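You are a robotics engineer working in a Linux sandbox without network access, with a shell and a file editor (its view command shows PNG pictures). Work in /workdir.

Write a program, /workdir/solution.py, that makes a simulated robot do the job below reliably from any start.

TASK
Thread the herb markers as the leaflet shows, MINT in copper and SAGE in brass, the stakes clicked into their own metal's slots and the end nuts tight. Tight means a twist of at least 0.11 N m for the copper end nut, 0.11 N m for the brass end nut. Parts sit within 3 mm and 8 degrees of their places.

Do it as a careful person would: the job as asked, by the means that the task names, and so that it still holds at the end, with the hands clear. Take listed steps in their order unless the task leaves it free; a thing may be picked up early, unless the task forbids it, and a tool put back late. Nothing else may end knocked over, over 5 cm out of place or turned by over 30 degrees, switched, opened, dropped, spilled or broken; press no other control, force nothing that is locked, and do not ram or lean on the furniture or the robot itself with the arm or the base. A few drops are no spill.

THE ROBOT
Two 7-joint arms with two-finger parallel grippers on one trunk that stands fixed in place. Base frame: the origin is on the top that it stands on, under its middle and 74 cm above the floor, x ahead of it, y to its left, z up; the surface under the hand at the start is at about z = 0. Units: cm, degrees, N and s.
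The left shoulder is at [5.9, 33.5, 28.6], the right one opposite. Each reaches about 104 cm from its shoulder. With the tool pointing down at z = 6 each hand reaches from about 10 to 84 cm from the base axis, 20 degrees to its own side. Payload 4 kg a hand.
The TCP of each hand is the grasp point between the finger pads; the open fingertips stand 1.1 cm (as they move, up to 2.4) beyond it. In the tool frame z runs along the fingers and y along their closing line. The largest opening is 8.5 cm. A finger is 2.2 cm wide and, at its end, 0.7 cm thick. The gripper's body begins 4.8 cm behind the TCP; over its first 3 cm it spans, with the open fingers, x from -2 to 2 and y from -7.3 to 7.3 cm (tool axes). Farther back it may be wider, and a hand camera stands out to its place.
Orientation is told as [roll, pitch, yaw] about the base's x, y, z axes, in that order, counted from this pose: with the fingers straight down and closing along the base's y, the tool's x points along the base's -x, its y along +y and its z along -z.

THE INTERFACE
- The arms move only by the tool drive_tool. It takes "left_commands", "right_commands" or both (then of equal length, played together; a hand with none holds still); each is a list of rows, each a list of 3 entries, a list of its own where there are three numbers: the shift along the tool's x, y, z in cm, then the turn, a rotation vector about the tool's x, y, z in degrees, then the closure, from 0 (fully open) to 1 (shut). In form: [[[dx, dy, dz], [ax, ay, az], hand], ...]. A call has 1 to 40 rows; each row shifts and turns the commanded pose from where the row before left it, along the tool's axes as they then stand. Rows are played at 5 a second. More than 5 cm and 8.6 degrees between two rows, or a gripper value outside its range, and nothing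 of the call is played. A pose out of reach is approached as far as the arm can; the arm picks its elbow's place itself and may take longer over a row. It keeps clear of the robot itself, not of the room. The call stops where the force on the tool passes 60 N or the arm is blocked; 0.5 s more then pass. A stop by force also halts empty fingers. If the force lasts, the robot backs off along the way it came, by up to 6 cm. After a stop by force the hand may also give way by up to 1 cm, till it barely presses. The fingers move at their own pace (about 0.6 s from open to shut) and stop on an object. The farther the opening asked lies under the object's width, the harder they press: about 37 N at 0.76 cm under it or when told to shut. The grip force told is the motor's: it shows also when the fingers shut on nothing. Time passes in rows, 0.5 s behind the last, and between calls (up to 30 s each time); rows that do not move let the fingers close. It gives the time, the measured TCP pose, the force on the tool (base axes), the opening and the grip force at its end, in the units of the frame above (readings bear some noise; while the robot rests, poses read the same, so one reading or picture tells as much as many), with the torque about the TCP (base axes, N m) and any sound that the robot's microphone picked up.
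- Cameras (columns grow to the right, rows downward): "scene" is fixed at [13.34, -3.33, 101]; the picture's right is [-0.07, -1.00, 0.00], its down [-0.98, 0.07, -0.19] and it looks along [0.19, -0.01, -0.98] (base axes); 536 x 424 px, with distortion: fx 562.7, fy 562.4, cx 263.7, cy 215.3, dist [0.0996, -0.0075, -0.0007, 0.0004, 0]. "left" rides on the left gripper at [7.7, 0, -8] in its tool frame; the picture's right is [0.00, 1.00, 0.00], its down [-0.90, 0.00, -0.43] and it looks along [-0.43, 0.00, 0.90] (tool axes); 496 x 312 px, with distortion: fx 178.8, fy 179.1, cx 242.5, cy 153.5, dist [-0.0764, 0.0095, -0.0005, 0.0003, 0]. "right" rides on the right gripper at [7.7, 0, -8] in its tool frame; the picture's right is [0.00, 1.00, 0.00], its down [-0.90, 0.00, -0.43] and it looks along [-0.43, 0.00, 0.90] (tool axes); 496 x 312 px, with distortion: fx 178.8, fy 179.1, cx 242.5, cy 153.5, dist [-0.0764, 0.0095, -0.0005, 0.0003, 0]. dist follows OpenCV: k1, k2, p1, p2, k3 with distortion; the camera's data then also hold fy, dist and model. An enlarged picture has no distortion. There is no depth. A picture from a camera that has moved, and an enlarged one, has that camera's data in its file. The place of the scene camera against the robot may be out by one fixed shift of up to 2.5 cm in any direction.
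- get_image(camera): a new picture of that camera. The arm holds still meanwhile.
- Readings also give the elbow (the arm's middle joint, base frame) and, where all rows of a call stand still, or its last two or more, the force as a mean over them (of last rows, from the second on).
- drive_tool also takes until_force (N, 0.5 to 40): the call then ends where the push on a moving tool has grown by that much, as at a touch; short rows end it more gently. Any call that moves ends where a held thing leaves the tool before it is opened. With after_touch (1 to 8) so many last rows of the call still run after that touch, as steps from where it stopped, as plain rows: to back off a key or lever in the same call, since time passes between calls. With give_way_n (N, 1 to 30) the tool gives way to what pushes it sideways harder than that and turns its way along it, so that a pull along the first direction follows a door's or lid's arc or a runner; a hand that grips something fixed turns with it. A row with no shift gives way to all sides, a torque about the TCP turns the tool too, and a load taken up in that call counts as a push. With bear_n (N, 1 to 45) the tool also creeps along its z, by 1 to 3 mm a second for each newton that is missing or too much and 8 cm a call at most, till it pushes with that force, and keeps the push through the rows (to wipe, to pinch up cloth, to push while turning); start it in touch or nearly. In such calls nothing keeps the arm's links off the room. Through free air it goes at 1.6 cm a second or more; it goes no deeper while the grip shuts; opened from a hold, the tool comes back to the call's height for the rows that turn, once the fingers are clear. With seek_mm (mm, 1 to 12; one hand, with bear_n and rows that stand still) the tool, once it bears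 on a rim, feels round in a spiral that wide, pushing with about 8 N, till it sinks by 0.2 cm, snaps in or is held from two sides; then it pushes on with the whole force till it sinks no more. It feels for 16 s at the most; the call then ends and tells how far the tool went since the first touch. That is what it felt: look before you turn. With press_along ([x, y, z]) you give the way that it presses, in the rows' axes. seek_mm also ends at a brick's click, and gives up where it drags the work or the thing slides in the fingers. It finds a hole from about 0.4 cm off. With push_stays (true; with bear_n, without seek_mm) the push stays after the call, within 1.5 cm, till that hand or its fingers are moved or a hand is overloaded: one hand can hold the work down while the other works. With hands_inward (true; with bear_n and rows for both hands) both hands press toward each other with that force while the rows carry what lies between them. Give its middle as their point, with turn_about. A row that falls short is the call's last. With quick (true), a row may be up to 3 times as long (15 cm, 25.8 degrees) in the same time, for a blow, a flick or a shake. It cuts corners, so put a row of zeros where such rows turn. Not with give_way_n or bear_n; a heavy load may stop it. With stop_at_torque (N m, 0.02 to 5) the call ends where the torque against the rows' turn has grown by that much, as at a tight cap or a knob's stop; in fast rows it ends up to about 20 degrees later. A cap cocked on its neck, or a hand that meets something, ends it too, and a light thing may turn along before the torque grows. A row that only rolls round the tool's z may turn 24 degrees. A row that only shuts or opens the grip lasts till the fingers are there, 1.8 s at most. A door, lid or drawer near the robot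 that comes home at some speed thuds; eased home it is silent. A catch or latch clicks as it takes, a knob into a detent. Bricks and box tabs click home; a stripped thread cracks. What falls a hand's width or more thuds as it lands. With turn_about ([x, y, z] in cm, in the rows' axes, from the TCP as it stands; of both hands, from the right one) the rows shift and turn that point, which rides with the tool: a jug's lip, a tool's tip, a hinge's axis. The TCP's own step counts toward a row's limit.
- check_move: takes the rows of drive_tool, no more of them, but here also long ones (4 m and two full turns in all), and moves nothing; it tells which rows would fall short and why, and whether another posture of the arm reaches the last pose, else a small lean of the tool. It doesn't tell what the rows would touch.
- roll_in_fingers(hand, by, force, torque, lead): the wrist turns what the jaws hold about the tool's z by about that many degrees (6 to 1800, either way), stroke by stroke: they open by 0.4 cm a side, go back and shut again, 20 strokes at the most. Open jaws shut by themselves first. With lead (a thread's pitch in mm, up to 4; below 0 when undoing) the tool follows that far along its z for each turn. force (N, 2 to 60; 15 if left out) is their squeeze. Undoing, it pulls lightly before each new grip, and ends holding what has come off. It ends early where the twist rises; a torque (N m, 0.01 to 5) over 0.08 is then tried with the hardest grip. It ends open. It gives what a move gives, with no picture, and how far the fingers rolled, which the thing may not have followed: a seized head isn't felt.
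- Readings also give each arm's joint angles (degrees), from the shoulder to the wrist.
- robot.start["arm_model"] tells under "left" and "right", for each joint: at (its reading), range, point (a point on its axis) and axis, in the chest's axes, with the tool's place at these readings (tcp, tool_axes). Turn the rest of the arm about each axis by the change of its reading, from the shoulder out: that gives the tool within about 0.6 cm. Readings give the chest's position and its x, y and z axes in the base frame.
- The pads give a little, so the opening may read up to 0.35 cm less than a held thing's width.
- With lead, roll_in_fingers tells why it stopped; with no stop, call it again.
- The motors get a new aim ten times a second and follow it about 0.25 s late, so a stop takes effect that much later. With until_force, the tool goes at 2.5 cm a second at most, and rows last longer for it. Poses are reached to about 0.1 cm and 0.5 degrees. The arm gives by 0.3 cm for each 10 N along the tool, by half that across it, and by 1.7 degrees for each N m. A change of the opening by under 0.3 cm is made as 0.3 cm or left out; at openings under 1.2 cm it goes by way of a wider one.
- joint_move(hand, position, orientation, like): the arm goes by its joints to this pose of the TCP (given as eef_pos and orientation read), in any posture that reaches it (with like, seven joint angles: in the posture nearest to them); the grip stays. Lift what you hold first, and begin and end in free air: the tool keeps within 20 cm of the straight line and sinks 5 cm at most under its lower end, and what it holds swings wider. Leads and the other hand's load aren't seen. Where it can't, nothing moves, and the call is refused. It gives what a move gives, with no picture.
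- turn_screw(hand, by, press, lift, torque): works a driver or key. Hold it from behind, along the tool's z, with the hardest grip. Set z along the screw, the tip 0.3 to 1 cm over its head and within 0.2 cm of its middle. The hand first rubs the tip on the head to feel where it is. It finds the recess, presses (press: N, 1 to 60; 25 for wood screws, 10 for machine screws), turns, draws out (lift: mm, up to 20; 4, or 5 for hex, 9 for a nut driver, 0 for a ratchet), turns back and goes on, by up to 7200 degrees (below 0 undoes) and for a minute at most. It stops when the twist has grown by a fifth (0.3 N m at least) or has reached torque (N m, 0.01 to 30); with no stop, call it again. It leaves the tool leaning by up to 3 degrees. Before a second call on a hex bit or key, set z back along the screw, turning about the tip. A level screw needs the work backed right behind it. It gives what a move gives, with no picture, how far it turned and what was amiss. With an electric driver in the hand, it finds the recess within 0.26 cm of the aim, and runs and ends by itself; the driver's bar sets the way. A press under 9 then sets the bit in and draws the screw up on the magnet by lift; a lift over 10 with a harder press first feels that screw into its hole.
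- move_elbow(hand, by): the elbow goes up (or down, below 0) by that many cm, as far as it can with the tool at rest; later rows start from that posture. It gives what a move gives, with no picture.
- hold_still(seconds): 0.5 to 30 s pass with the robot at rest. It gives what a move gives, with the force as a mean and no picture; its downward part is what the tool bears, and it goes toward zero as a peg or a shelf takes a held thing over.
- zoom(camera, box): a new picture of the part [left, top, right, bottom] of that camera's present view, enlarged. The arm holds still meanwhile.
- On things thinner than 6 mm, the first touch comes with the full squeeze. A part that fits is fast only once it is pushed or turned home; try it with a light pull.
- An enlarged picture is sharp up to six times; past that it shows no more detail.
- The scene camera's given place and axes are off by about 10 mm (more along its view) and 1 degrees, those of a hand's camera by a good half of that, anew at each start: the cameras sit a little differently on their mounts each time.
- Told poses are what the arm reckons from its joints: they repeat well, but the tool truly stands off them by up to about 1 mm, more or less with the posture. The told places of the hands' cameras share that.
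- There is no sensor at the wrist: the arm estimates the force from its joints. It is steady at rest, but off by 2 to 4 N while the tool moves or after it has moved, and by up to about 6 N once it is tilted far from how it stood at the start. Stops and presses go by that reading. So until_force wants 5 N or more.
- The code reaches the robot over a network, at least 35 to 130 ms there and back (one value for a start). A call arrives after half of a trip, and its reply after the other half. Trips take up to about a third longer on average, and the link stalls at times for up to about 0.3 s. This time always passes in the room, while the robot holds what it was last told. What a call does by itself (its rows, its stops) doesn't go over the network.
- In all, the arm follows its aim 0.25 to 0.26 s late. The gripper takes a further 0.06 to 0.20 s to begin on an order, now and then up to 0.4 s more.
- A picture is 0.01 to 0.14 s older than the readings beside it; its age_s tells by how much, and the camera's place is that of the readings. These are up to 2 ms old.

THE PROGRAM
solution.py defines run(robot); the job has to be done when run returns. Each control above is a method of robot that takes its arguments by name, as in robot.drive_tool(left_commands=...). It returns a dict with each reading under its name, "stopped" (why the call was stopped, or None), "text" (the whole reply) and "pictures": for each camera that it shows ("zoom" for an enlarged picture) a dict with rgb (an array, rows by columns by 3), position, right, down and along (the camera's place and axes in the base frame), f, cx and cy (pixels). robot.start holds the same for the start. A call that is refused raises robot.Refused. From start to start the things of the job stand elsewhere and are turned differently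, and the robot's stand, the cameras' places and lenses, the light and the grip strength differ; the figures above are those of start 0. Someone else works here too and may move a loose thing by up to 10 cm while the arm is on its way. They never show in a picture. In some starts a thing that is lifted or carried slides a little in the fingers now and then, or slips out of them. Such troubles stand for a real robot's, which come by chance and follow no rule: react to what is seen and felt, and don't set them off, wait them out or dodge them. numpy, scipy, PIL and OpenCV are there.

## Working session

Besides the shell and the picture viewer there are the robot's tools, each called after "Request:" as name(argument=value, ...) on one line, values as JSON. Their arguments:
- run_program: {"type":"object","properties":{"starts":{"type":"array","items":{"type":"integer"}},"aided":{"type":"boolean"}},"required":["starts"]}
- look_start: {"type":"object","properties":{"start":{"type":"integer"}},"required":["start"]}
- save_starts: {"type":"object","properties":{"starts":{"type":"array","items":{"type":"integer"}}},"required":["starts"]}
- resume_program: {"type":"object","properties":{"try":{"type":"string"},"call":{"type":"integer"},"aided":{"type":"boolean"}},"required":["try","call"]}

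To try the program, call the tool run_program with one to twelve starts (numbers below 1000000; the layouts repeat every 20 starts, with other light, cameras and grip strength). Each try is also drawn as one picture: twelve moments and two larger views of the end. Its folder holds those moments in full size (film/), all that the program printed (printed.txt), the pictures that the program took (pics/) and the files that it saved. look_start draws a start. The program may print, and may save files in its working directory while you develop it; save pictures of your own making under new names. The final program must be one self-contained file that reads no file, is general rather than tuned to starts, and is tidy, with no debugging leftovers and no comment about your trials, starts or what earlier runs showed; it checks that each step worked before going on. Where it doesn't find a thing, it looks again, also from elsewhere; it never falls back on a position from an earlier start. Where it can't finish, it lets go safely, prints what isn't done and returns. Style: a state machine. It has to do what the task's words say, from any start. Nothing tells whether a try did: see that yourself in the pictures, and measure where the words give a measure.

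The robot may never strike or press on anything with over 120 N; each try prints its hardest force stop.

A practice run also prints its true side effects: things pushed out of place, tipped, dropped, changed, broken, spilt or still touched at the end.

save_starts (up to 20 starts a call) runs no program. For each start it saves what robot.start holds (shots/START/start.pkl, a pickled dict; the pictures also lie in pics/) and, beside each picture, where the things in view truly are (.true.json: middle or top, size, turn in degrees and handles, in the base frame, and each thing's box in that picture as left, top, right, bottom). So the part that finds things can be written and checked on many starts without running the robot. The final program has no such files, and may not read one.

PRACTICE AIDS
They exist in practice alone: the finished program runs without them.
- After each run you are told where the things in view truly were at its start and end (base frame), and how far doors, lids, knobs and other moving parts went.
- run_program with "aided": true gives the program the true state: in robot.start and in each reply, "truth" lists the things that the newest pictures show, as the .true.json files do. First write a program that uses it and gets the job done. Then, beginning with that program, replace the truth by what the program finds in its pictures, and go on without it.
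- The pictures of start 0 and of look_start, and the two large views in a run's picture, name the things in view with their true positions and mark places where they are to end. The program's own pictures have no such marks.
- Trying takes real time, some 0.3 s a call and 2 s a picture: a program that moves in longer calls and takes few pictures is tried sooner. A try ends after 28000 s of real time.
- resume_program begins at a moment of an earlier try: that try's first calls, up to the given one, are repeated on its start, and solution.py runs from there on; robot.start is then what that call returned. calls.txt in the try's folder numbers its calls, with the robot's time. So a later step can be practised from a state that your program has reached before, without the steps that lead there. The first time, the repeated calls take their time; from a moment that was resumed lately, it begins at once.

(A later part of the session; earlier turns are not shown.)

```bash
cd /workdir && ls dev && wc -l dev/*.py && cat dev/j_parts.py
```

```text
a_geom.py
b_arm.py
c_room.py
d_view.py
e_fit.py
f_rig.py
g_shapes.py
h_calib.py
i_survey.py
j_parts.py
k_bench.py
l_plan.py
m_job.py
x0.py
x1.py
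x2.py
x3.py
x4.py
x5.py
x6.py
x_dev.py
x_dp.py
x_drop.py
x_ds.py
x_log.py
x_res.py
x_resume.py
    86 dev/a_geom.py
    63 dev/b_arm.py
   104 dev/c_room.py
   101 dev/d_view.py
   193 dev/e_fit.py
   302 dev/f_rig.py
    61 dev/g_shapes.py
    47 dev/h_calib.py
    92 dev/i_survey.py
   318 dev/j_parts.py
   208 dev/k_bench.py
   221 dev/l_plan.py
   636 dev/m_job.py
    34 dev/x0.py
    41 dev/x1.py
    48 dev/x2.py
    52 dev/x3.py
    40 dev/x4.py
     6 dev/x5.py
    16 dev/x6.py
    40 dev/x_dev.py
     1 dev/x_dp.py
    19 dev/x_drop.py
     2 dev/x_ds.py
   117 dev/x_log.py
     1 dev/x_res.py
     2 dev/x_resume.py
  2851 total


# ---------------------------------------------------------------- telling the small parts apart

def oval(half_x, half_y, first, last):
    angles = np.radians(np.linspace(first, last, 15))
    return [*zip(half_x * np.cos(angles), half_y * np.sin(angles))]


STROKES = {
    "M": [[(-.45, -.45), (-.42, .45), (0, -.45), (.42, .45), (.45, -.45)]],
    "I": [[(0, -.45), (0, .45)]],
    "N": [[(-.35, -.45), (-.34, .45), (.34, -.45), (.35, .45)]],
    "T": [[(-.37, .44), (.37, .44)], [(0, .44), (0, -.45)]],
    "S": [[(.31, .3), (.2, .43), (0, .46), (-.21, .41), (-.3, .25), (-.21, .1), (.25, -.04), (.35, -.22), (.26, -.4),
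           (0, -.46), (-.24, -.41), (-.35, -.28)]],
    "A": [[(-.41, -.45), (0, .47), (.41, -.45)], [(-.27, -.17), (.27, -.17)]],
    "G": [oval(.41, .45, 40, 320) + [(.42, -.28), (.42, -.05), (.1, -.05)]],
    "E": [[(.33, .44), (-.32, .44), (-.32, -.44), (.36, -.44)], [(-.32, 0), (.3, 0)]],
    "O": [oval(.42, .45, 0, 360)],
    "R": [[(-.38, -.45), (-.38, .44), (.1, .44), (.28, .37), (.33, .2), (.27, .04), (.1, -.04), (-.38, -.04)],
          [(.08, -.04), (.36, -.45)]],
    "hole": [oval(.2, .2, 0, 360), [(-.1, 0), (.1, 0)]],
}
DARK_MARKS = ("I", "N", "A", "O", "hole")
FACE_STEPS = np.linspace(-0.77, 0.77, 18)
FACES = [(X, Z), (Y, Z), (-X, Z), (-Y, Z), (Z, X), (-Z, X)]
FACE_POINTS = np.array([0.9 * out + grid(-FACE_STEPS, FACE_STEPS) @ [up, np.cross(up, out)] for out, up in FACES])
UPENDINGS = [swing(Z, out).round() for out, _ in FACES]
SHADINGS = unit(np.vstack([np.ones(len(FACE_STEPS) ** 2), grid(FACE_STEPS, FACE_STEPS).T]))


def unshaded(values):
    """Values at a face's sample points, less their mean and their even slope."""
    return values - SHADINGS.T @ (SHADINGS @ values)


def pattern(mark, blur):
    """The brightness that a mark gives a face at its sample points."""
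    canvas = np.zeros((201, 201), np.uint8)
    cv2.polylines(canvas, [np.int32(np.round(100 + np.array(line) * (100, -100))) for line in STROKES[mark]], False, 255, 19)
    ink = sample(cv2.GaussianBlur(np.float32(canvas), (0, 0), 100 * blur), 100 + 100 * grid(FACE_STEPS, FACE_STEPS)[:, ::-1])
    return unit(unshaded(ink)) * (-1 if mark in DARK_MARKS else 1)


PATTERNS = {mark: pattern(mark, 0.06) for mark in STROKES}
OUTSIDE_HOLE = np.interp(np.linalg.norm(grid(FACE_STEPS, FACE_STEPS), axis=1), (0.3, 0.45), (0.4, 1))


def faces_seen(frame, views):
    """Each view with a face of the cube that it shows, and that face's share of all that is shown."""
    rows = []
    for view, (k, (out, _)) in itertools.product(views, enumerate(FACES)):
        facing = unit(carry(inverse(frame), view.place) - 0.9 * out) @ out
        if facing > 0.17 and view.shows(carry(frame, FACE_POINTS[k, ::5])).mean() > 0.8:
            rows.append((view, k, np.sqrt(facing)))
    return [(view, k, weight / sum(row[2] for row in rows)) for view, k, weight in rows]


def face_misses(frames, faces, letter):
    """For each pose of a lettered cube, what its marks leave unexplained in the colours of its faces."""
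    rows = []
    for view, k, weight in faces:
        colours = unshaded(view.colours(FACE_POINTS[k] @ frames[:, :3, :3].transpose(0, 2, 1) + frames[:, None, :3, 3]))
        colours /= np.sqrt((colours ** 2).sum(axis=(1, 2), keepdims=True) + 500)
        mark = PATTERNS[letter if k < 4 else "hole"]
        ink = unit(np.maximum(mark @ colours, 0) + 1e-6)
        heed = np.sqrt(weight / 2) * (1 if k < 4 else OUTSIDE_HOLE[:, None])
        rows.append((heed * (colours - mark[:, None] * ink[:, None])).reshape(len(frames), -1))
    return np.hstack(rows) if rows else np.ones((len(frames), 1))


def align_cube(frame, views, letter, moves, rounds):
    """Moves a cube by the given small moves till its marks lie on the pictures'; gives its pose and match."""
    faces = faces_seen(frame, views)

    def moved(amounts):
        steps, frames = amounts @ moves, np.tile(frame, (len(amounts), 1, 1))
        frames[:, :3, :3] = Rotation.from_rotvec(steps[:, 3:], degrees=True).as_matrix() @ frame[:3, :3]
        frames[:, :3, 3] += steps[:, :3]
        return frames

    for _ in range(rounds):
        misses = face_misses(moved(np.vstack([np.zeros(len(moves)), np.eye(len(moves)), -np.eye(len(moves))])), faces, letter)
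        slopes = np.subtract(*np.split(misses[1:], 2)) / 2
        step = np.linalg.solve(slopes @ slopes.T + 2e-4 * np.eye(len(moves)), -slopes @ misses[0])
        frames = moved(np.outer((0, 0.5, 1, 2, 4), step))
        matches = 1 - (face_misses(frames, faces, letter) ** 2).sum(axis=1)
        frame = frames[matches.argmax()]
        if matches.max() - matches[0] < 3e-4:
            break
    return frame, float(matches.max())


def letter_match(letter, frame, view):
    """How well the sides of an upright cube show a letter."""
    sides = [face for face in faces_seen(frame, [shrunk(view, frame[:3, 3], 3.0, 0.04)]) if face[1] < 4]
    return 1 - (face_misses(frame[None], sides, letter) ** 2).sum() / max(sum(face[2] for face in sides), 1e-6)


def read_cube(views, seeds, tint, moves):
    """The kind, pose and match of the cube that fits best in marks and colour, starting from poses of its bare outline."""
    found = []
    for seed in seeds:
        seen = tint_at(views, seed[:3, 3])
        for kind in sorted(CUBES.values(), key=lambda kind: kind.unlike(seen))[:3]:
            handicap = 0.025 * kind.unlike(seen) + 0.25 * min(np.linalg.norm(seen - tint), 0.5)
            found += [(handicap, kind, seed @ pose(upending), 0) for upending in UPENDINGS]
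    for keep, rounds in ((len(found), 2), (8, 4), (3, 10)):
        found = sorted(((handicap, kind, *align_cube(frame, views, kind.letter, moves, rounds))
                        for handicap, kind, frame, _ in found[:keep]), key=lambda row: row[0] - row[3] - 0.01 * row[2][2, 2])
    return found[0][1:]


def tint_of(rgb):
    """A colour as a point whose angle is its hue and whose distance from nought is its strength."""
    red, green, blue = np.log(np.asarray(rgb) + 6)
    return np.array([red - (green + blue) / 2, 0.866 * (green - blue)])


def tint_at(views, point):
    discs = [shrunk(view, point, 0.7, 0.07).rgb for view in views]
    band = np.abs(np.hypot(*(np.indices(discs[0].shape[:2]) - len(discs[0]) // 2)) - 7.5) < 2
    return tint_of(np.median(np.vstack([disc[band] for disc in discs]), axis=0))


class Kind:
    """A sort of small part. Its frame lies in its middle, with z up its hole."""

    def __init__(self, name, shape, hue, strength, letter=None):
        self.name, self.shape, self.hue, self.strength, self.letter = name, shape, hue, strength, letter
        self.half, self.radius, self.hold = {CUBE: (0.9, 0.9, 0.2), GLASS: (0.6, 0.92, 0.3), NUT: (0.9, 0.84, 0.6)}[shape]
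        self.reversible = shape is GLASS or letter in ("I", "N", "O")

    def unlike(self, tint):
        along, across = turn(Z, -self.hue)[:2, :2] @ tint - (self.strength, 0)
        return float(np.hypot(along / (0.08 + 0.22 * self.strength), across / (0.07 + 0.05 * self.strength)))

    def depth(self, up):
        """How far the part reaches below its middle, with the way up given in its own axes."""
        up = np.abs(up)
        if self.letter:
            return self.half * up.sum(axis=-1)
        return self.half * up[..., 2] + self.radius * np.hypot(up[..., 0], up[..., 1])

    def righted(self, frame, up):
        """The frame, turned over if the part looks the same both ways and its z then comes nearer to up."""
        return frame @ pose(turn(X, 180)) if self.reversible and frame[:3, 2] @ up < 0 else frame


CUBES = {letter: Kind(f"{letter} bead", CUBE, hue, strength, letter) for letter, hue, strength in (
    ("M", 0, 0.73), ("A", 35, 0.93), ("I", 54, 1.0), ("G", 131, 0.53), ("T", 179, 0.84), ("E", 217, 0.75),
    ("S", 271, 0.54), ("N", 323, 0.34), ("O", 0, 0.0), ("R", 217, 0.1))}
GLASS_BEAD = Kind("glass bead", GLASS, 127, 0.26)
NUTS = {"copper": Kind("copper end nut", NUT, 25, 0.7), "brass": Kind("brass end nut", NUT, 50, 0.83)}
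KINDS = [*CUBES.values(), GLASS_BEAD, *NUTS.values()]


def tiltings(tilts, step):
    """Rotations that tip z by each of the angles in all directions, about a step apart."""
    return [turn(turn(Z, side) @ X, tilt) for tilt in tilts
            for side in np.linspace(0, 360, max(int(360 * np.sin(np.radians(tilt)) / step), 1), endpoint=False)]


LEVEL_CUBES = list(turn(Z, np.arange(0, 90, 4.5)))
TIPPED_CUBES = [tip @ spin for tip in tiltings((22, 33, 44), 11) for spin in turn(Z, np.arange(0, 90, 10.0))]
LYING_ROUNDS, TIPPED_ROUNDS = tiltings([90], 10), tiltings((25, 35, 45, 60), 10)
FREE_MOVES = np.diag([0.03, 0.03, 0.05, 2, 2, 2])
LEVEL_MOVES = FREE_MOVES[[0, 1, 2, 5]]
CUBE_MATCH, OUTLINE_MATCH = 0.78, 0.42


def recognise(views, point, tint, floors):
    """The kind and pose of the part near a point and whether it lies level, or None if there is no such thing.

    Floors are the heights of what it may lie on; where there are several, it may lean from one on to another.
    """
    kinds = sorted(KINDS, key=lambda kind: kind.unlike(tint))[:3]
    small = [shrunk(view, point, 3.0, 0.04) for view in views]

    def seeds(shape, rotations, rise, level, most):
        return [seed for floor in (floors if level else floors[:1]) for seed in search_plane(
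            shape, views, point[:2] - 2.8, point[:2] + 2.8, floor + rise, rotations, 0.06, most, 0.2)]

    def cube(level):
        starts = seeds(PLAIN_CUBE, LEVEL_CUBES, 0.85, True, 3) if level else seeds(PLAIN_CUBE, TIPPED_CUBES, 1.2, False, 6)
        kind, frame, match = read_cube(small, starts, tint, LEVEL_MOVES if level else FREE_MOVES)
        return match - CUBE_MATCH - 0.03 * (not level), kind, frame, level

    def round_part(level):
        kind, lean = next(kind for kind in kinds if not kind.letter), 0.01 if level else 8
        starts = (seeds(kind.shape, [np.eye(3)], kind.half, True, 2) + seeds(kind.shape, LYING_ROUNDS, kind.radius, True, 2)
                  if level else seeds(kind.shape, TIPPED_ROUNDS, kind.half + 0.35, False, 4))
        frame, match = best_fit(kind.shape, starts, views, (0.3, 0.3, 0.15, lean, lean, 8), (0.1, 0.07, 0.05, 0.04), np.eye(3))
        kind = min((other for other in KINDS if other.shape is kind.shape),
                   key=lambda other: other.unlike(tint_at(views, frame[:3, 3])))
        return match - OUTLINE_MATCH - 0.1 * (not level), kind, frame, level

    for reader in [cube] + [round_part] * any(not kind.letter for kind in kinds):
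        found = reader(True)
        if len(floors) > 1 or found[0] < 0.05:
            found = max(found, reader(False), key=lambda row: row[0])
        if found[0] > 0 and found[1].unlike(tint_at(views, found[2][:3, 3])) < 3.5:
            return found[1:]
    return None


def follow(kind, frame, view):
    """The part's pose, if the view shows it close to a pose and at the same height."""
    shifts, turns = np.arange(-0.5, 0.51, 0.05), np.arange(-6, 7, 3) if kind.letter else [0]
    found = search_steps(kind.shape, [frame], view, grid(shifts, shifts, [0], [0], [0], turns), pose(place=frame[:3, 3]))
    found, share = fit(kind.shape, found, [view], (0.1, 0.1, 0.02, 0.01, 0.01, 3), (0.08, 0.05, 0.04), np.eye(3))
    return found if share > 0.35 and kind.unlike(tint_at([view], found[:3, 3])) < 6 else None


def in_fingers(kind, frame, view, leeway):
    """The pose of a held part. Unless it seems to have shifted by over the leeway, it is taken not to have slid."""
    axes = view.tool[:3, :3]
    steady, steady_share = fit(kind.shape, frame, [view], (0.2, 0.04, 0.01, 0.01, 0.01, 0.01), (0.15, 0.1, 0.06, 0.04, 0.03), axes)
    steps = grid(np.arange(-0.96, 1, 0.04), [0], np.arange(-0.9, 1, 0.1), [0], np.arange(-30, 33, 5), [0])
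    seed = search_steps(kind.shape, [frame], view, steps, pose(axes, frame[:3, 3]), 2.6, 0.03)
    sight = unit(seed[:3, 3] - view.place)
    slid, share = best_fit(kind.shape, [shifted(seed, far * sight) for far in (-0.6, -0.3, 0, 0.3, 0.6)], [view],
                           (0.2, 0.04, 0.2, 0.5, 3, 0.5), (0.06, 0.04, 0.03), axes)
    if max(share, steady_share) < 0.35:
        return None
    still = np.linalg.norm((steady - frame)[:3, 3]) < leeway
    alike = np.linalg.norm(np.cross((slid - steady)[:3, 3], sight)) < 0.08 and turn_between(slid, steady) < 8
    return steady if (still and alike) or steady_share > share - (0.2 if still else -0.02) else slid


# ---------------------------------------------------------------- the stakes

ON_RAILS = 2.8
STAKE_ENDS = np.outer((-BLADE, ROD_TIP), Z)
STAKE_LINE = np.linspace(STAKE_ENDS[0] + 0.4 * Z, STAKE_ENDS[1] - 0.4 * Z, 33)


def in_metal(view, metal, point):
    """The same view, showing only what is thin and has the colour of a metal."""
    red, green, blue = np.moveaxis(np.log(view.smooth + 6), -1, 0)
    brush = np.ones((int(2.6 * view.scale(point)),) * 2, np.uint8)
    ruddy, golden = (cv2.morphologyEx(np.maximum(warmth, max(np.median(warmth), wood)), cv2.MORPH_TOPHAT, brush)
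                     for warmth, wood in ((red - green, 0.13), (green - blue, 0.2)))
    own = ruddy - 0.4 * golden if metal == "copper" else golden - 0.7 * ruddy
    tinted = copy.copy(view)
    tinted.rgb = tinted.smooth = np.dstack([255 * np.clip((own - 0.04) / 0.12, 0, 1)] * 3)
    return tinted


def metal_share(frame, tinted):
    """How much of a lying stake's length has the metal's colour."""
    points = carry(frame, STAKE_LINE)[:, None] + np.outer((-0.2, 0, 0.2), unit(np.cross(frame[:3, 2], Z)))
    return float((tinted.colours(points)[..., 0] * tinted.shows(points)).max(axis=1).mean() / 255)


def lying(yaws, slopes):
    """Rotations of a lying stake, with its blade flat or on edge."""
    return [turn(Z, yaw) @ turn(Y, slope) @ np.column_stack([Y, Z, X]) @ turn(Z, spin)
            for yaw, slope, spin in itertools.product(yaws, slopes, (0, 75))]


def stake_in(view, metal, low, high, height):
    """The rough pose of a stake that lies in an overview, or None."""
    tinted = in_metal(view, metal, np.append((low + high) / 2, height))
    seed = search_plane(STAKE, [view, tinted], low, high, height, lying(range(0, 360, 3), [0]), 0.17)[0]
    frame = fit(STAKE, seed, [view, tinted], (0.5, 0.5, 0.5, 0.01, 0.01, 3), (0.3, 0.2), np.eye(3))[0]
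    return frame if metal_share(frame, tinted) > 0.5 else None


def rolled(frame, views):
    """A stake's pose with the blade rolled as the views show it, and the share of its outline that fits."""
    found = [fit(STAKE, frame @ pose(turn(Z, spin)), views, (0.1, 0.1, 0.1, 1, 1, 10), (0.1, 0.06, 0.04))
             for spin in range(-80, 81, 20)]
    return max(found, key=lambda pair: pair[1] - 0.02 * (turn_between(pair[0], frame) > 10))


def locate_stake(metal, guess, views):
    """The exact pose of a lying stake from close views, or None."""
    middle, tinted = guess[:2, 3], [in_metal(view, metal, guess[:3, 3]) for view in views]
    rotations = lying(heading(guess[:3, 2]) + grid((0, 180), np.arange(-6, 7, 2)).sum(axis=1), range(-14, 15, 7))
    seeds = [seed for height in (0.9, 1.8, ON_RAILS)
             for seed in search_plane(STAKE, views + tinted, middle - 12, middle + 12, height, rotations, 0.13, 2)]
    frame = best_fit(STAKE, seeds, views + tinted, (0.5, 1, 0.5, 6, 3, 15), (0.3, 0.2, 0.1, 0.06))[0]
    frame, share = rolled(frame, views)
    return frame if share > 0.4 and max(metal_share(frame, view) for view in tinted) > 0.5 else None


def offered_stake(frame, giver_view, taker_view):
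    """The pose of a stake that is held by its collar, as both hands' cameras see it, or None."""
    collar, axes, views = carry(frame, Z * COLLAR / 2), giver_view.tool[:3, :3], [giver_view, taker_view]
    shifts = np.arange(-0.8, 0.81, 0.1)
    steps = grid(shifts, [0], shifts, [0], np.arange(-20, 20.1, 0.5), [0])
    seed = search_steps(STAKE, [frame], taker_view, steps, pose(axes, collar), 8.0, 0.06)
    found = best_fit(STAKE, [frame, seed], views, (0.3, 0.3, 0.3, 4, 4, 4), (0.2, 0.1, 0.06, 0.04), about=collar)[0]
    found, share = rolled(found, views)
    return found if share > 0.35 else None


def hanging_stake(frame, view):
    """The pose of a stake that is held by its rod, or None. It may have slid along the rod and swung between the pads."""
    steps = grid([0], [0], np.arange(-0.6, 1.6, 0.1), [0], np.arange(-15, 15.1, 0.25), [0])
    pads = view.tool @ pose(place=0.5 * Z)
    seed = search_steps(STAKE, [frame], view, steps, pads, 4.5)
    found, share = best_fit(STAKE, [frame, seed], [view], (0.001, 0.02, 0.1, 0.5, 3, 8), (0.06, 0.04, 0.03, 0.02),
                            pads[:3, :3], pads[:3, 3])
    return found if share > 0.35 else None


def on_axis(kind, frame, view):
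    """The pose of a part on its rod, or of a stake (no kind) in its slot, if the view shows it at or just above a pose."""
    shape, turns = (kind.shape, np.arange(-45, 45, 3) if kind.letter else [0]) if kind else (STAKE, [0])
    shifts = (-0.05, 0, 0.05)
    seed = search_steps(shape, [frame], view, grid(shifts, shifts, np.arange(-0.1, 0.8, 0.1), [0], [0], turns), frame)
    found, share = best_fit(shape, [seed, frame], [view], (0.03, 0.03, 0.1, 0.5, 0.5, 3), (0.08, 0.05, 0.04))
    if kind and kind.letter:
        return found if share > OUTLINE_MATCH and letter_match(kind.letter, found, view) > 0.7 else None
    return found if share > OUTLINE_MATCH else None
```

```bash
cd /workdir && cat dev/k_bench.py && cat dev/i_survey.py
```

```text
# ---------------------------------------------------------------- what is known of the bench

WORKSPACE = [TABLE, Block.between((-50, 55, 0), (100, 90, 150))]
UNKNOWN = Block.between((10, -70, 0), (70, 70, 20))


class Spot:
    """Something bead-sized. Its kind and pose are known once it has been looked at closely."""

    def __init__(self, place, tint, contrast=1.0):
        self.place, self.tint, self.faintness = place, tint, max(1 - contrast / 0.3, 0)
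        self.kind = self.frame = None
        self.looks, self.grasps = [], []

    def doubt(self, kind):
        """How unlikely it is that a closer look will show this kind of part."""
        return kind.unlike(self.tint) + 1.5 * self.faintness + 1.2 * len(self.looks)

    def block(self):
        if self.kind is None:
            return Block(pose(place=self.place), (0, 0, 0), 1.35)
        if self.kind.letter:
            return Block(self.frame, (0.8, 0.8, 0.8), 0.25)
        return Block(self.frame, (0, 0, self.kind.half - 0.5), self.kind.radius + 0.15)


class Bench:
    """The things on the table; it tells the rig what is in the way of its arms and cameras."""

    def __init__(self, rig):
        self.rig, self.jig, self.leaflet, self.back_wall, self.cloths = rig, None, [], [], []
        self.boards, self.stakes, self.stacks, self.spots = {}, {}, {}, []
        rig.things = {"workspace": WORKSPACE, "unknown": [UNKNOWN]}

    def seat(self, metal):
        return self.jig @ pose(place=(SLOT_OFFSET if metal == "copper" else -SLOT_OFFSET, 0, 0))

    def stack_height(self, metal):
        return COLLAR + sum(2 * kind.half for kind in self.stacks[metal])

    def board_blocks(self, spare=0.0):
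        return [Block.between((-x - spare, -y - spare, -5), (x + spare, y + spare, 0), self.boards[side])
                for side, (x, y) in BOARD_HALVES.items()]

    def publish(self):
        rails = [Block.between((x - 0.7, -1.3, 0), (x + 0.7, 8.7, 1.9), self.boards["right"]) for x in (4.5, -5.0)]
        jig = [Block.between((-8.15, -3.35, -JIG_TOP), (8.15, 3.35, 0), self.jig),
               Block.between((-9, -4.7, -JIG_TOP), (9, 4.7, 0.6 - JIG_TOP), self.jig)]
        things = {"workspace": WORKSPACE + self.back_wall, "boards": self.board_blocks(0.25), "rails": rails,
                  "jig": jig, "leaflet": self.leaflet, "cloths": self.cloths, **{spot: [spot.block()] for spot in self.spots}}
        for metal, frame in self.stakes.items():
            things[metal] = [Block.between((-0.7, -0.1, -BLADE), (0.7, 0.1, 0), frame, 0.2),
                             Block.between((0, 0, 0), (0, 0, ROD_TIP), frame, 0.45), Block(frame @ pose(place=Z * 0.6), (0, 0, 0), 1.2)]
        for metal in self.stacks:
            things[metal] = [Block.between((0, 0, 0), (0, 0, ROD_TIP - 0.2), self.seat(metal), 0.3),
                             Block.between((-1, -1, 0), (1, 1, self.stack_height(metal)), self.seat(metal))]
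        self.rig.things = things
        self.rig.screens = [Block.between((-7.9, -3.1, -JIG_TOP), (7.9, 3.1, -0.15), self.jig), *self.leaflet,
                            *(block for metal in self.stacks for block in things[metal])]

    def edge_distance(self, points):
        """How far points lie outside the nearer board, seen from above."""
        flat = np.asarray(points) * (1, 1, 0) - 2.5 * Z
        return np.min([block.distance(flat) for block in self.board_blocks()], axis=0)

    def floors(self, point):
        """The heights of what a part at this place may lie on."""
        if point[2] > JIG_TOP:
            return [JIG_TOP]
        outside = self.edge_distance(point)
        return [0.0] if outside > 1.7 else [BOARD_TOP] if outside < -0.6 else [0.0, BOARD_TOP]

    # --- taking in pictures

    def find_fixtures(self, overviews, wide_views):
        jig, share = find_level(JIG, overviews, (8, -35), (60, 35), JIG_TOP, np.arange(0, 180, 3))
        if share < 0.65:
            raise Setback("the jig is not to be seen")
        self.jig = copper_first(jig, overviews)
        if not self.find_surroundings(overviews, wide_views):
            raise Setback("a board or the leaflet is not to be seen")

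    def find_surroundings(self, overviews, wide_views):
        """Finds the boards, the leaflet and the cloths; tells whether they were to be seen."""
        boards = {side: find_board(side, overviews) for side in HANDS}
        leaflet, contrast = find_leaflet(wide_views)
        if min(share for _, share in boards.values()) < 0.6 or contrast < 0.08:
            return False
        self.boards = {side: frame for side, (frame, _) in boards.items()}
        self.leaflet = [Block.between((0, -21, 0), (20, 21, 30.6), leaflet, 0.5)]
        self.back_wall = [Block.between((leaflet[0, 3] + 18, -150, 0), (150, 150, 150))]
        self.publish()
        self.cloths = [Heaps(overviews + wide_views, self.rig.screens + self.board_blocks())]
        self.publish()
        return True

    def track_jig(self, view):
        """Follows the jig in a new picture; gives how far a corner of it has moved."""
        jig, share = fit(JIG, self.jig, [view], (0.3, 0.3, 0.001, 0.001, 0.001, 1), (0.25, 0.12, 0.06, 0.04))
        if share < JIG_MATCH:
            jig, share = find_level(JIG, [view], self.jig[:2, 3] - 22, self.jig[:2, 3] + 22, JIG_TOP, np.arange(0, 180, 3))
            if share < 0.5:
                return None
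            jig = copper_first(jig, [view])
        moved = np.linalg.norm(carry(jig, JIG_CORNERS) - carry(self.jig, JIG_CORNERS), axis=1).max()
        self.jig = jig
        self.publish()
        return moved

    def track_boards(self, view):
        for side, (x, y) in BOARD_HALVES.items():
            if view.shows(carry(self.boards[side], grid((-x, 0, x), (-y, 0, y), [0]))).mean() > 0.7:
                frame, share = find_board(side, [view])
                if share > 0.7:
                    self.boards[side] = frame

    def note_stake(self, metal, frame):
        """Takes down where a loose stake lies; with no pose, its place is not known any more."""
        self.stakes.pop(metal, None)
        if frame is not None:
            self.stakes[metal] = frame
        self.publish()

    def take_in(self, view, middle, stake_height):
        """Brings the loose things up to date from an overview round a place."""
        low, high = np.maximum(middle[:2] - 32, LOW), np.minimum(middle[:2] + 32, HIGH)
        for metal in (metal for metal in WORDS if metal not in self.stacks):
            known, found = self.stakes.get(metal), stake_in(view, metal, low, high, stake_height)
            if known is None:
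                self.note_stake(metal, found)
            elif found is None:
                self.note_stake(metal, None if view.shows(carry(known, STAKE_LINE)).all() else known)
            elif np.abs(carry(found, STAKE_ENDS) - carry(known, STAKE_ENDS)).max() > 2:
                self.note_stake(metal, found)
        solid = self.rig.blocks(but=("workspace", "boards", *self.spots))
        fresh = []
        for place, colour, contrast in spots_in(view, low, high, 1.6):
            floor = max(self.floors(place))
            place = place + (view.place - place) * (floor + 1.2 - place[2]) / (view.place[2] - place[2]) - 0.3 * Z
            if min(block.distance(place + 0.6 * Z) for block in solid) > 0.45:
                fresh.append(Spot(place, tint_of(colour), contrast))
        for place, colour, _ in spots_in(view, self.jig[:2, 3] - 12, self.jig[:2, 3] + 12, JIG_TOP + 0.9):
            x, y, _ = np.abs(carry(inverse(self.jig), place))
            if x < 7.5 and y < 2.8 and np.hypot(x - SLOT_OFFSET, y) > 1.7:
                fresh.append(Spot(place, tint_of(colour), 0.0))
        kept = []
        for spot in self.spots:
            twins = [new for new in fresh if np.linalg.norm(new.place - spot.place) < 1.3]
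            slanted = angle_between(view.place - spot.place, Z) > 24
            if twins and np.linalg.norm(twins[0].tint - spot.tint) < 0.25:
                fresh = [new for new in fresh if new not in twins]
                spot.faintness = min(spot.faintness, twins[0].faintness)
                kept.append(spot)
            elif not view.shows(spot.place + grid((-2, 0, 2), (-2, 0, 2), [0])).all():
                kept.append(spot)
            elif slanted and np.linalg.norm(tint_at([view], spot.place + 0.3 * Z) - spot.tint) < 0.3:
                kept.append(spot)
        lying = [block for metal in self.stakes for block in self.rig.things[metal]]
        self.spots = [spot for spot in kept + fresh if all(block.distance(spot.place + Z) > 1.5 for block in lying)]
        self.publish()

    def likeliest(self, kind, patience):
        """The spot to try for a kind of part; with more patience, less likely ones are looked at, and more often."""
        known = [spot for spot in self.spots if spot.kind is kind]
        if known:
            return min(known, key=lambda spot: len(spot.grasps))
        open_spots = [spot for spot in self.spots if spot.kind is None and spot.doubt(kind) < 2.3 + patience]
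        return min(open_spots, key=lambda spot: spot.doubt(kind), default=None)

    def identify(self, spot, views):
        floors = self.floors(spot.place)
        found = recognise(views, spot.place, spot.tint, floors)
        solid = [block for name in ("jig", *self.stacks) for block in self.rig.things[name]]
        if found and min(block.distance(found[1][:3, 3]) for block in solid) > 0.35:
            spot.kind, frame, level = found
            depth = spot.kind.depth(frame[2, :3])
            if level:
                frame[2, 3] = min(floors, key=lambda floor: abs(floor + depth - frame[2, 3] - 0.1)) + depth
            spot.frame, spot.place = spot.kind.righted(frame, Z), frame[:3, 3]
            self.spots = [other for other in self.spots if other is spot or np.linalg.norm(other.place - spot.place) > 2.0]
            self.publish()

    def add(self, spot):
        self.spots.append(spot)
        self.publish()

    def remove(self, spot):
        self.spots = [other for other in self.spots if other is not spot]
        self.publish()

    def free_places(self, near):
        """Places where a part can be put down and picked up again from straight above, with their costs."""
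        places = grid(np.arange(14, 50, 2.0), np.arange(-42, 43, 2.0), [0.0])
        outside = self.edge_distance(places)
        places[outside < 0, 2] = BOARD_TOP
        room = np.min([block.distance(places + Z) for block in self.rig.blocks(but=("workspace", "boards"))], axis=0)
        from_jig = self.rig.things["jig"][0].distance(places + Z)
        from_arms = np.min([np.linalg.norm((places - arm.shoulder)[:, :2], axis=1) for arm in self.rig.arms.values()], axis=0)
        costs = np.linalg.norm((places - near)[:, :2], axis=1) / 25 + np.maximum(5 - room, 0) / 2 + np.maximum(9 - from_jig, 0) / 3
        costs += np.maximum(3.5 - np.abs(outside), 0) / 2 + np.maximum(14 - TRUNK[1].distance(places + Z), 0) / 4
        costs[(room < 2.6) | (np.abs(outside) < 2.2) | (from_arms < 28)] = np.inf
        chosen = []
        while len(chosen) < 24 and np.isfinite(costs.min()):
            chosen.append((costs.min(), places[costs.argmin()]))
            costs[np.linalg.norm(places - chosen[-1][1], axis=1) < 4.5] = np.inf
        return chosen


# ---------------------------------------------------------------- surveying the table

LOW, HIGH = np.array([4.0, -62.0]), np.array([62.0, 56.0])
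BOARD_TOP, RIM = 0.8, 0.55
BOARD_HALVES = {"left": (9.0, 11.0), "right": (11.0, 10.0)}


def find_level(shape, views, low, high, height, yaws):
    """The level pose of a flat outline that fits best in any of the views, and how well it fits."""
    found = []
    for view in views:
        guess = search_plane(shape, [view], low, high, height, turn(Z, yaws), 0.17)[0]
        frame, share = fit(shape, guess, [view], (1, 1, 0.4, 0.01, 0.01, 3), (0.3, 0.2, 0.2))
        found.append((pose(frame[:3, :3], (*frame[:2, 3], height)),
                      share * view.shows(carry(frame, shape.edges[:, :3])).mean()))
    return max(found, key=lambda pair: pair[1])


def find_board(side, views):
    half_x, half_y = BOARD_HALVES[side]
    shape = Shape([rectangle(half_x - inset, half_y - inset, step=0.8) for inset in (0, RIM)])
    low, high = ((5, -5), (60, 55)) if side == "left" else ((5, -55), (60, 5))
    return find_level(shape, views, low, high, BOARD_TOP, np.arange(-12, 12.1, 1))


def find_leaflet(views):
    """The leaflet's frame: the middle of its foot, with z up its sloping face. It is whiter than what borders it."""
    foot, up = np.linspace(-20.3, 20.3, 16), np.linspace(1, 9, 6)
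    inside = np.vstack([grid([0], foot, [0.5]), grid([0], (-20.6, 20.6), up)])
    outside = np.vstack([grid([-0.35], foot, [-0.6]), grid([0], (-21.7, 21.7), up)])
    places = grid(np.arange(25, 66, 0.5), np.arange(-25, 25.1, 0.75), [0.0])
    best = (-np.inf, None)
    whiteness = [np.dstack([np.log(v.smooth.min(axis=2) + 8), 1.5 * np.log((v.smooth[..., 2] + 8) / (v.smooth[..., 0] + 8))])
                 for v in views]
    for yaw in np.arange(-8, 8.1, 2):
        rotation = turn(Z, yaw) @ turn(Y, 30)
        inner, outer = (places[:, None] + points @ rotation.T for points in (inside, outside))
        scores = sum((np.clip((view.colours(inner, white) - view.colours(outer, white)).min(axis=-1), -0.1, 0.25)
                      * view.shows(inner)).mean(axis=1) for view, white in zip(views, whiteness)) / len(views)
        best = max(best, (scores.max(), pose(rotation, places[scores.argmax()])), key=lambda pair: pair[0])
    return best[::-1]


def chroma(rgb):
    return (rgb + 4) / (rgb + 4).sum(axis=-1, keepdims=True)


class Heaps:
    """Crumpled cloths: large patches unlike the table in colour, taken to rise from their edges."""

    CELL, SLOPE, TOP = 0.5, 1.2, 11.0

    def __init__(self, views, known):
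        votes = 0
        self.corner = HIGH + 12
        for view in views:
            above = from_above(view, LOW - 12, self.corner, 0.0, self.CELL)
            free = above.seen & ~np.any([block.hides(view.place, above.plane) for block in known], axis=0)
            colour = chroma(above.rgb)
            odd = np.linalg.norm(colour - np.median(colour[free], axis=0), axis=-1) > 0.13
            votes = votes + free * np.where(odd, 1.0, -1.0)
        cloth = ndimage.binary_opening(ndimage.binary_closing(votes > 0, iterations=1), np.ones((7, 7)))
        cloth = ndimage.distance_transform_edt(ndimage.distance_transform_edt(~cloth) <= 4) > 4
        cloth[0, 0] = True
        self.outside = self.CELL * (ndimage.distance_transform_edt(~cloth) - ndimage.distance_transform_edt(cloth))

    def distance(self, points):
        cells = np.clip(np.round((self.corner - points[..., :2]) / self.CELL), 0, np.array(self.outside.shape) - 1)
        outside = self.outside[tuple(np.moveaxis(cells.astype(int), -1, 0))]
        return np.maximum((self.SLOPE * outside + points[..., 2] - 1.5) / np.hypot(self.SLOPE, 1), points[..., 2] - self.TOP)


def spots_in(view, low, high, height, cell=0.15):
    """Places, colours and contrasts of bead-sized patches that stand out from what lies round them."""
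    above = from_above(view, low, high, height, cell)
    light = np.log(cv2.GaussianBlur(above.rgb, (0, 0), 0.1 / cell) + 10)
    mean = light.mean(axis=2, keepdims=True)
    features = np.concatenate([2.0 * (light - mean), 0.8 * mean], axis=2)
    inner, reach = cv2.GaussianBlur(features, (0, 0), 0.25 / cell), int(2.1 / cell)
    wide = np.pad(inner, ((reach, reach), (reach, reach), (0, 0)), mode="edge")
    rows, columns = inner.shape[:2]
    offsets = np.round(reach * (1 + turn(Z, np.arange(0, 360, 7.5)) @ X)[:, :2]).astype(int)
    unlike = np.min([((inner - wide[v:v + rows, u:u + columns]) ** 2).sum(axis=2) for u, v in offsets], axis=0)
    contrast = cv2.GaussianBlur(np.sqrt(unlike), (0, 0), 0.5 / cell)
    contrast *= ndimage.binary_erosion(above.seen, iterations=int(1 / cell))
    peaks = (contrast == ndimage.maximum_filter(contrast, int(2.4 / cell))) & (contrast > 0.12)
    disc = grid(*[np.arange(-4, 5)] * 2)
    disc = disc[np.abs(np.hypot(*disc.T) - 3.5) < 1] * 0.15 / cell
    return [(above.plane[v, u], np.median(sample(above.rgb, (disc + (u, v))[None])[0], axis=0), contrast[v, u])
            for v, u in np.argwhere(peaks)]
```

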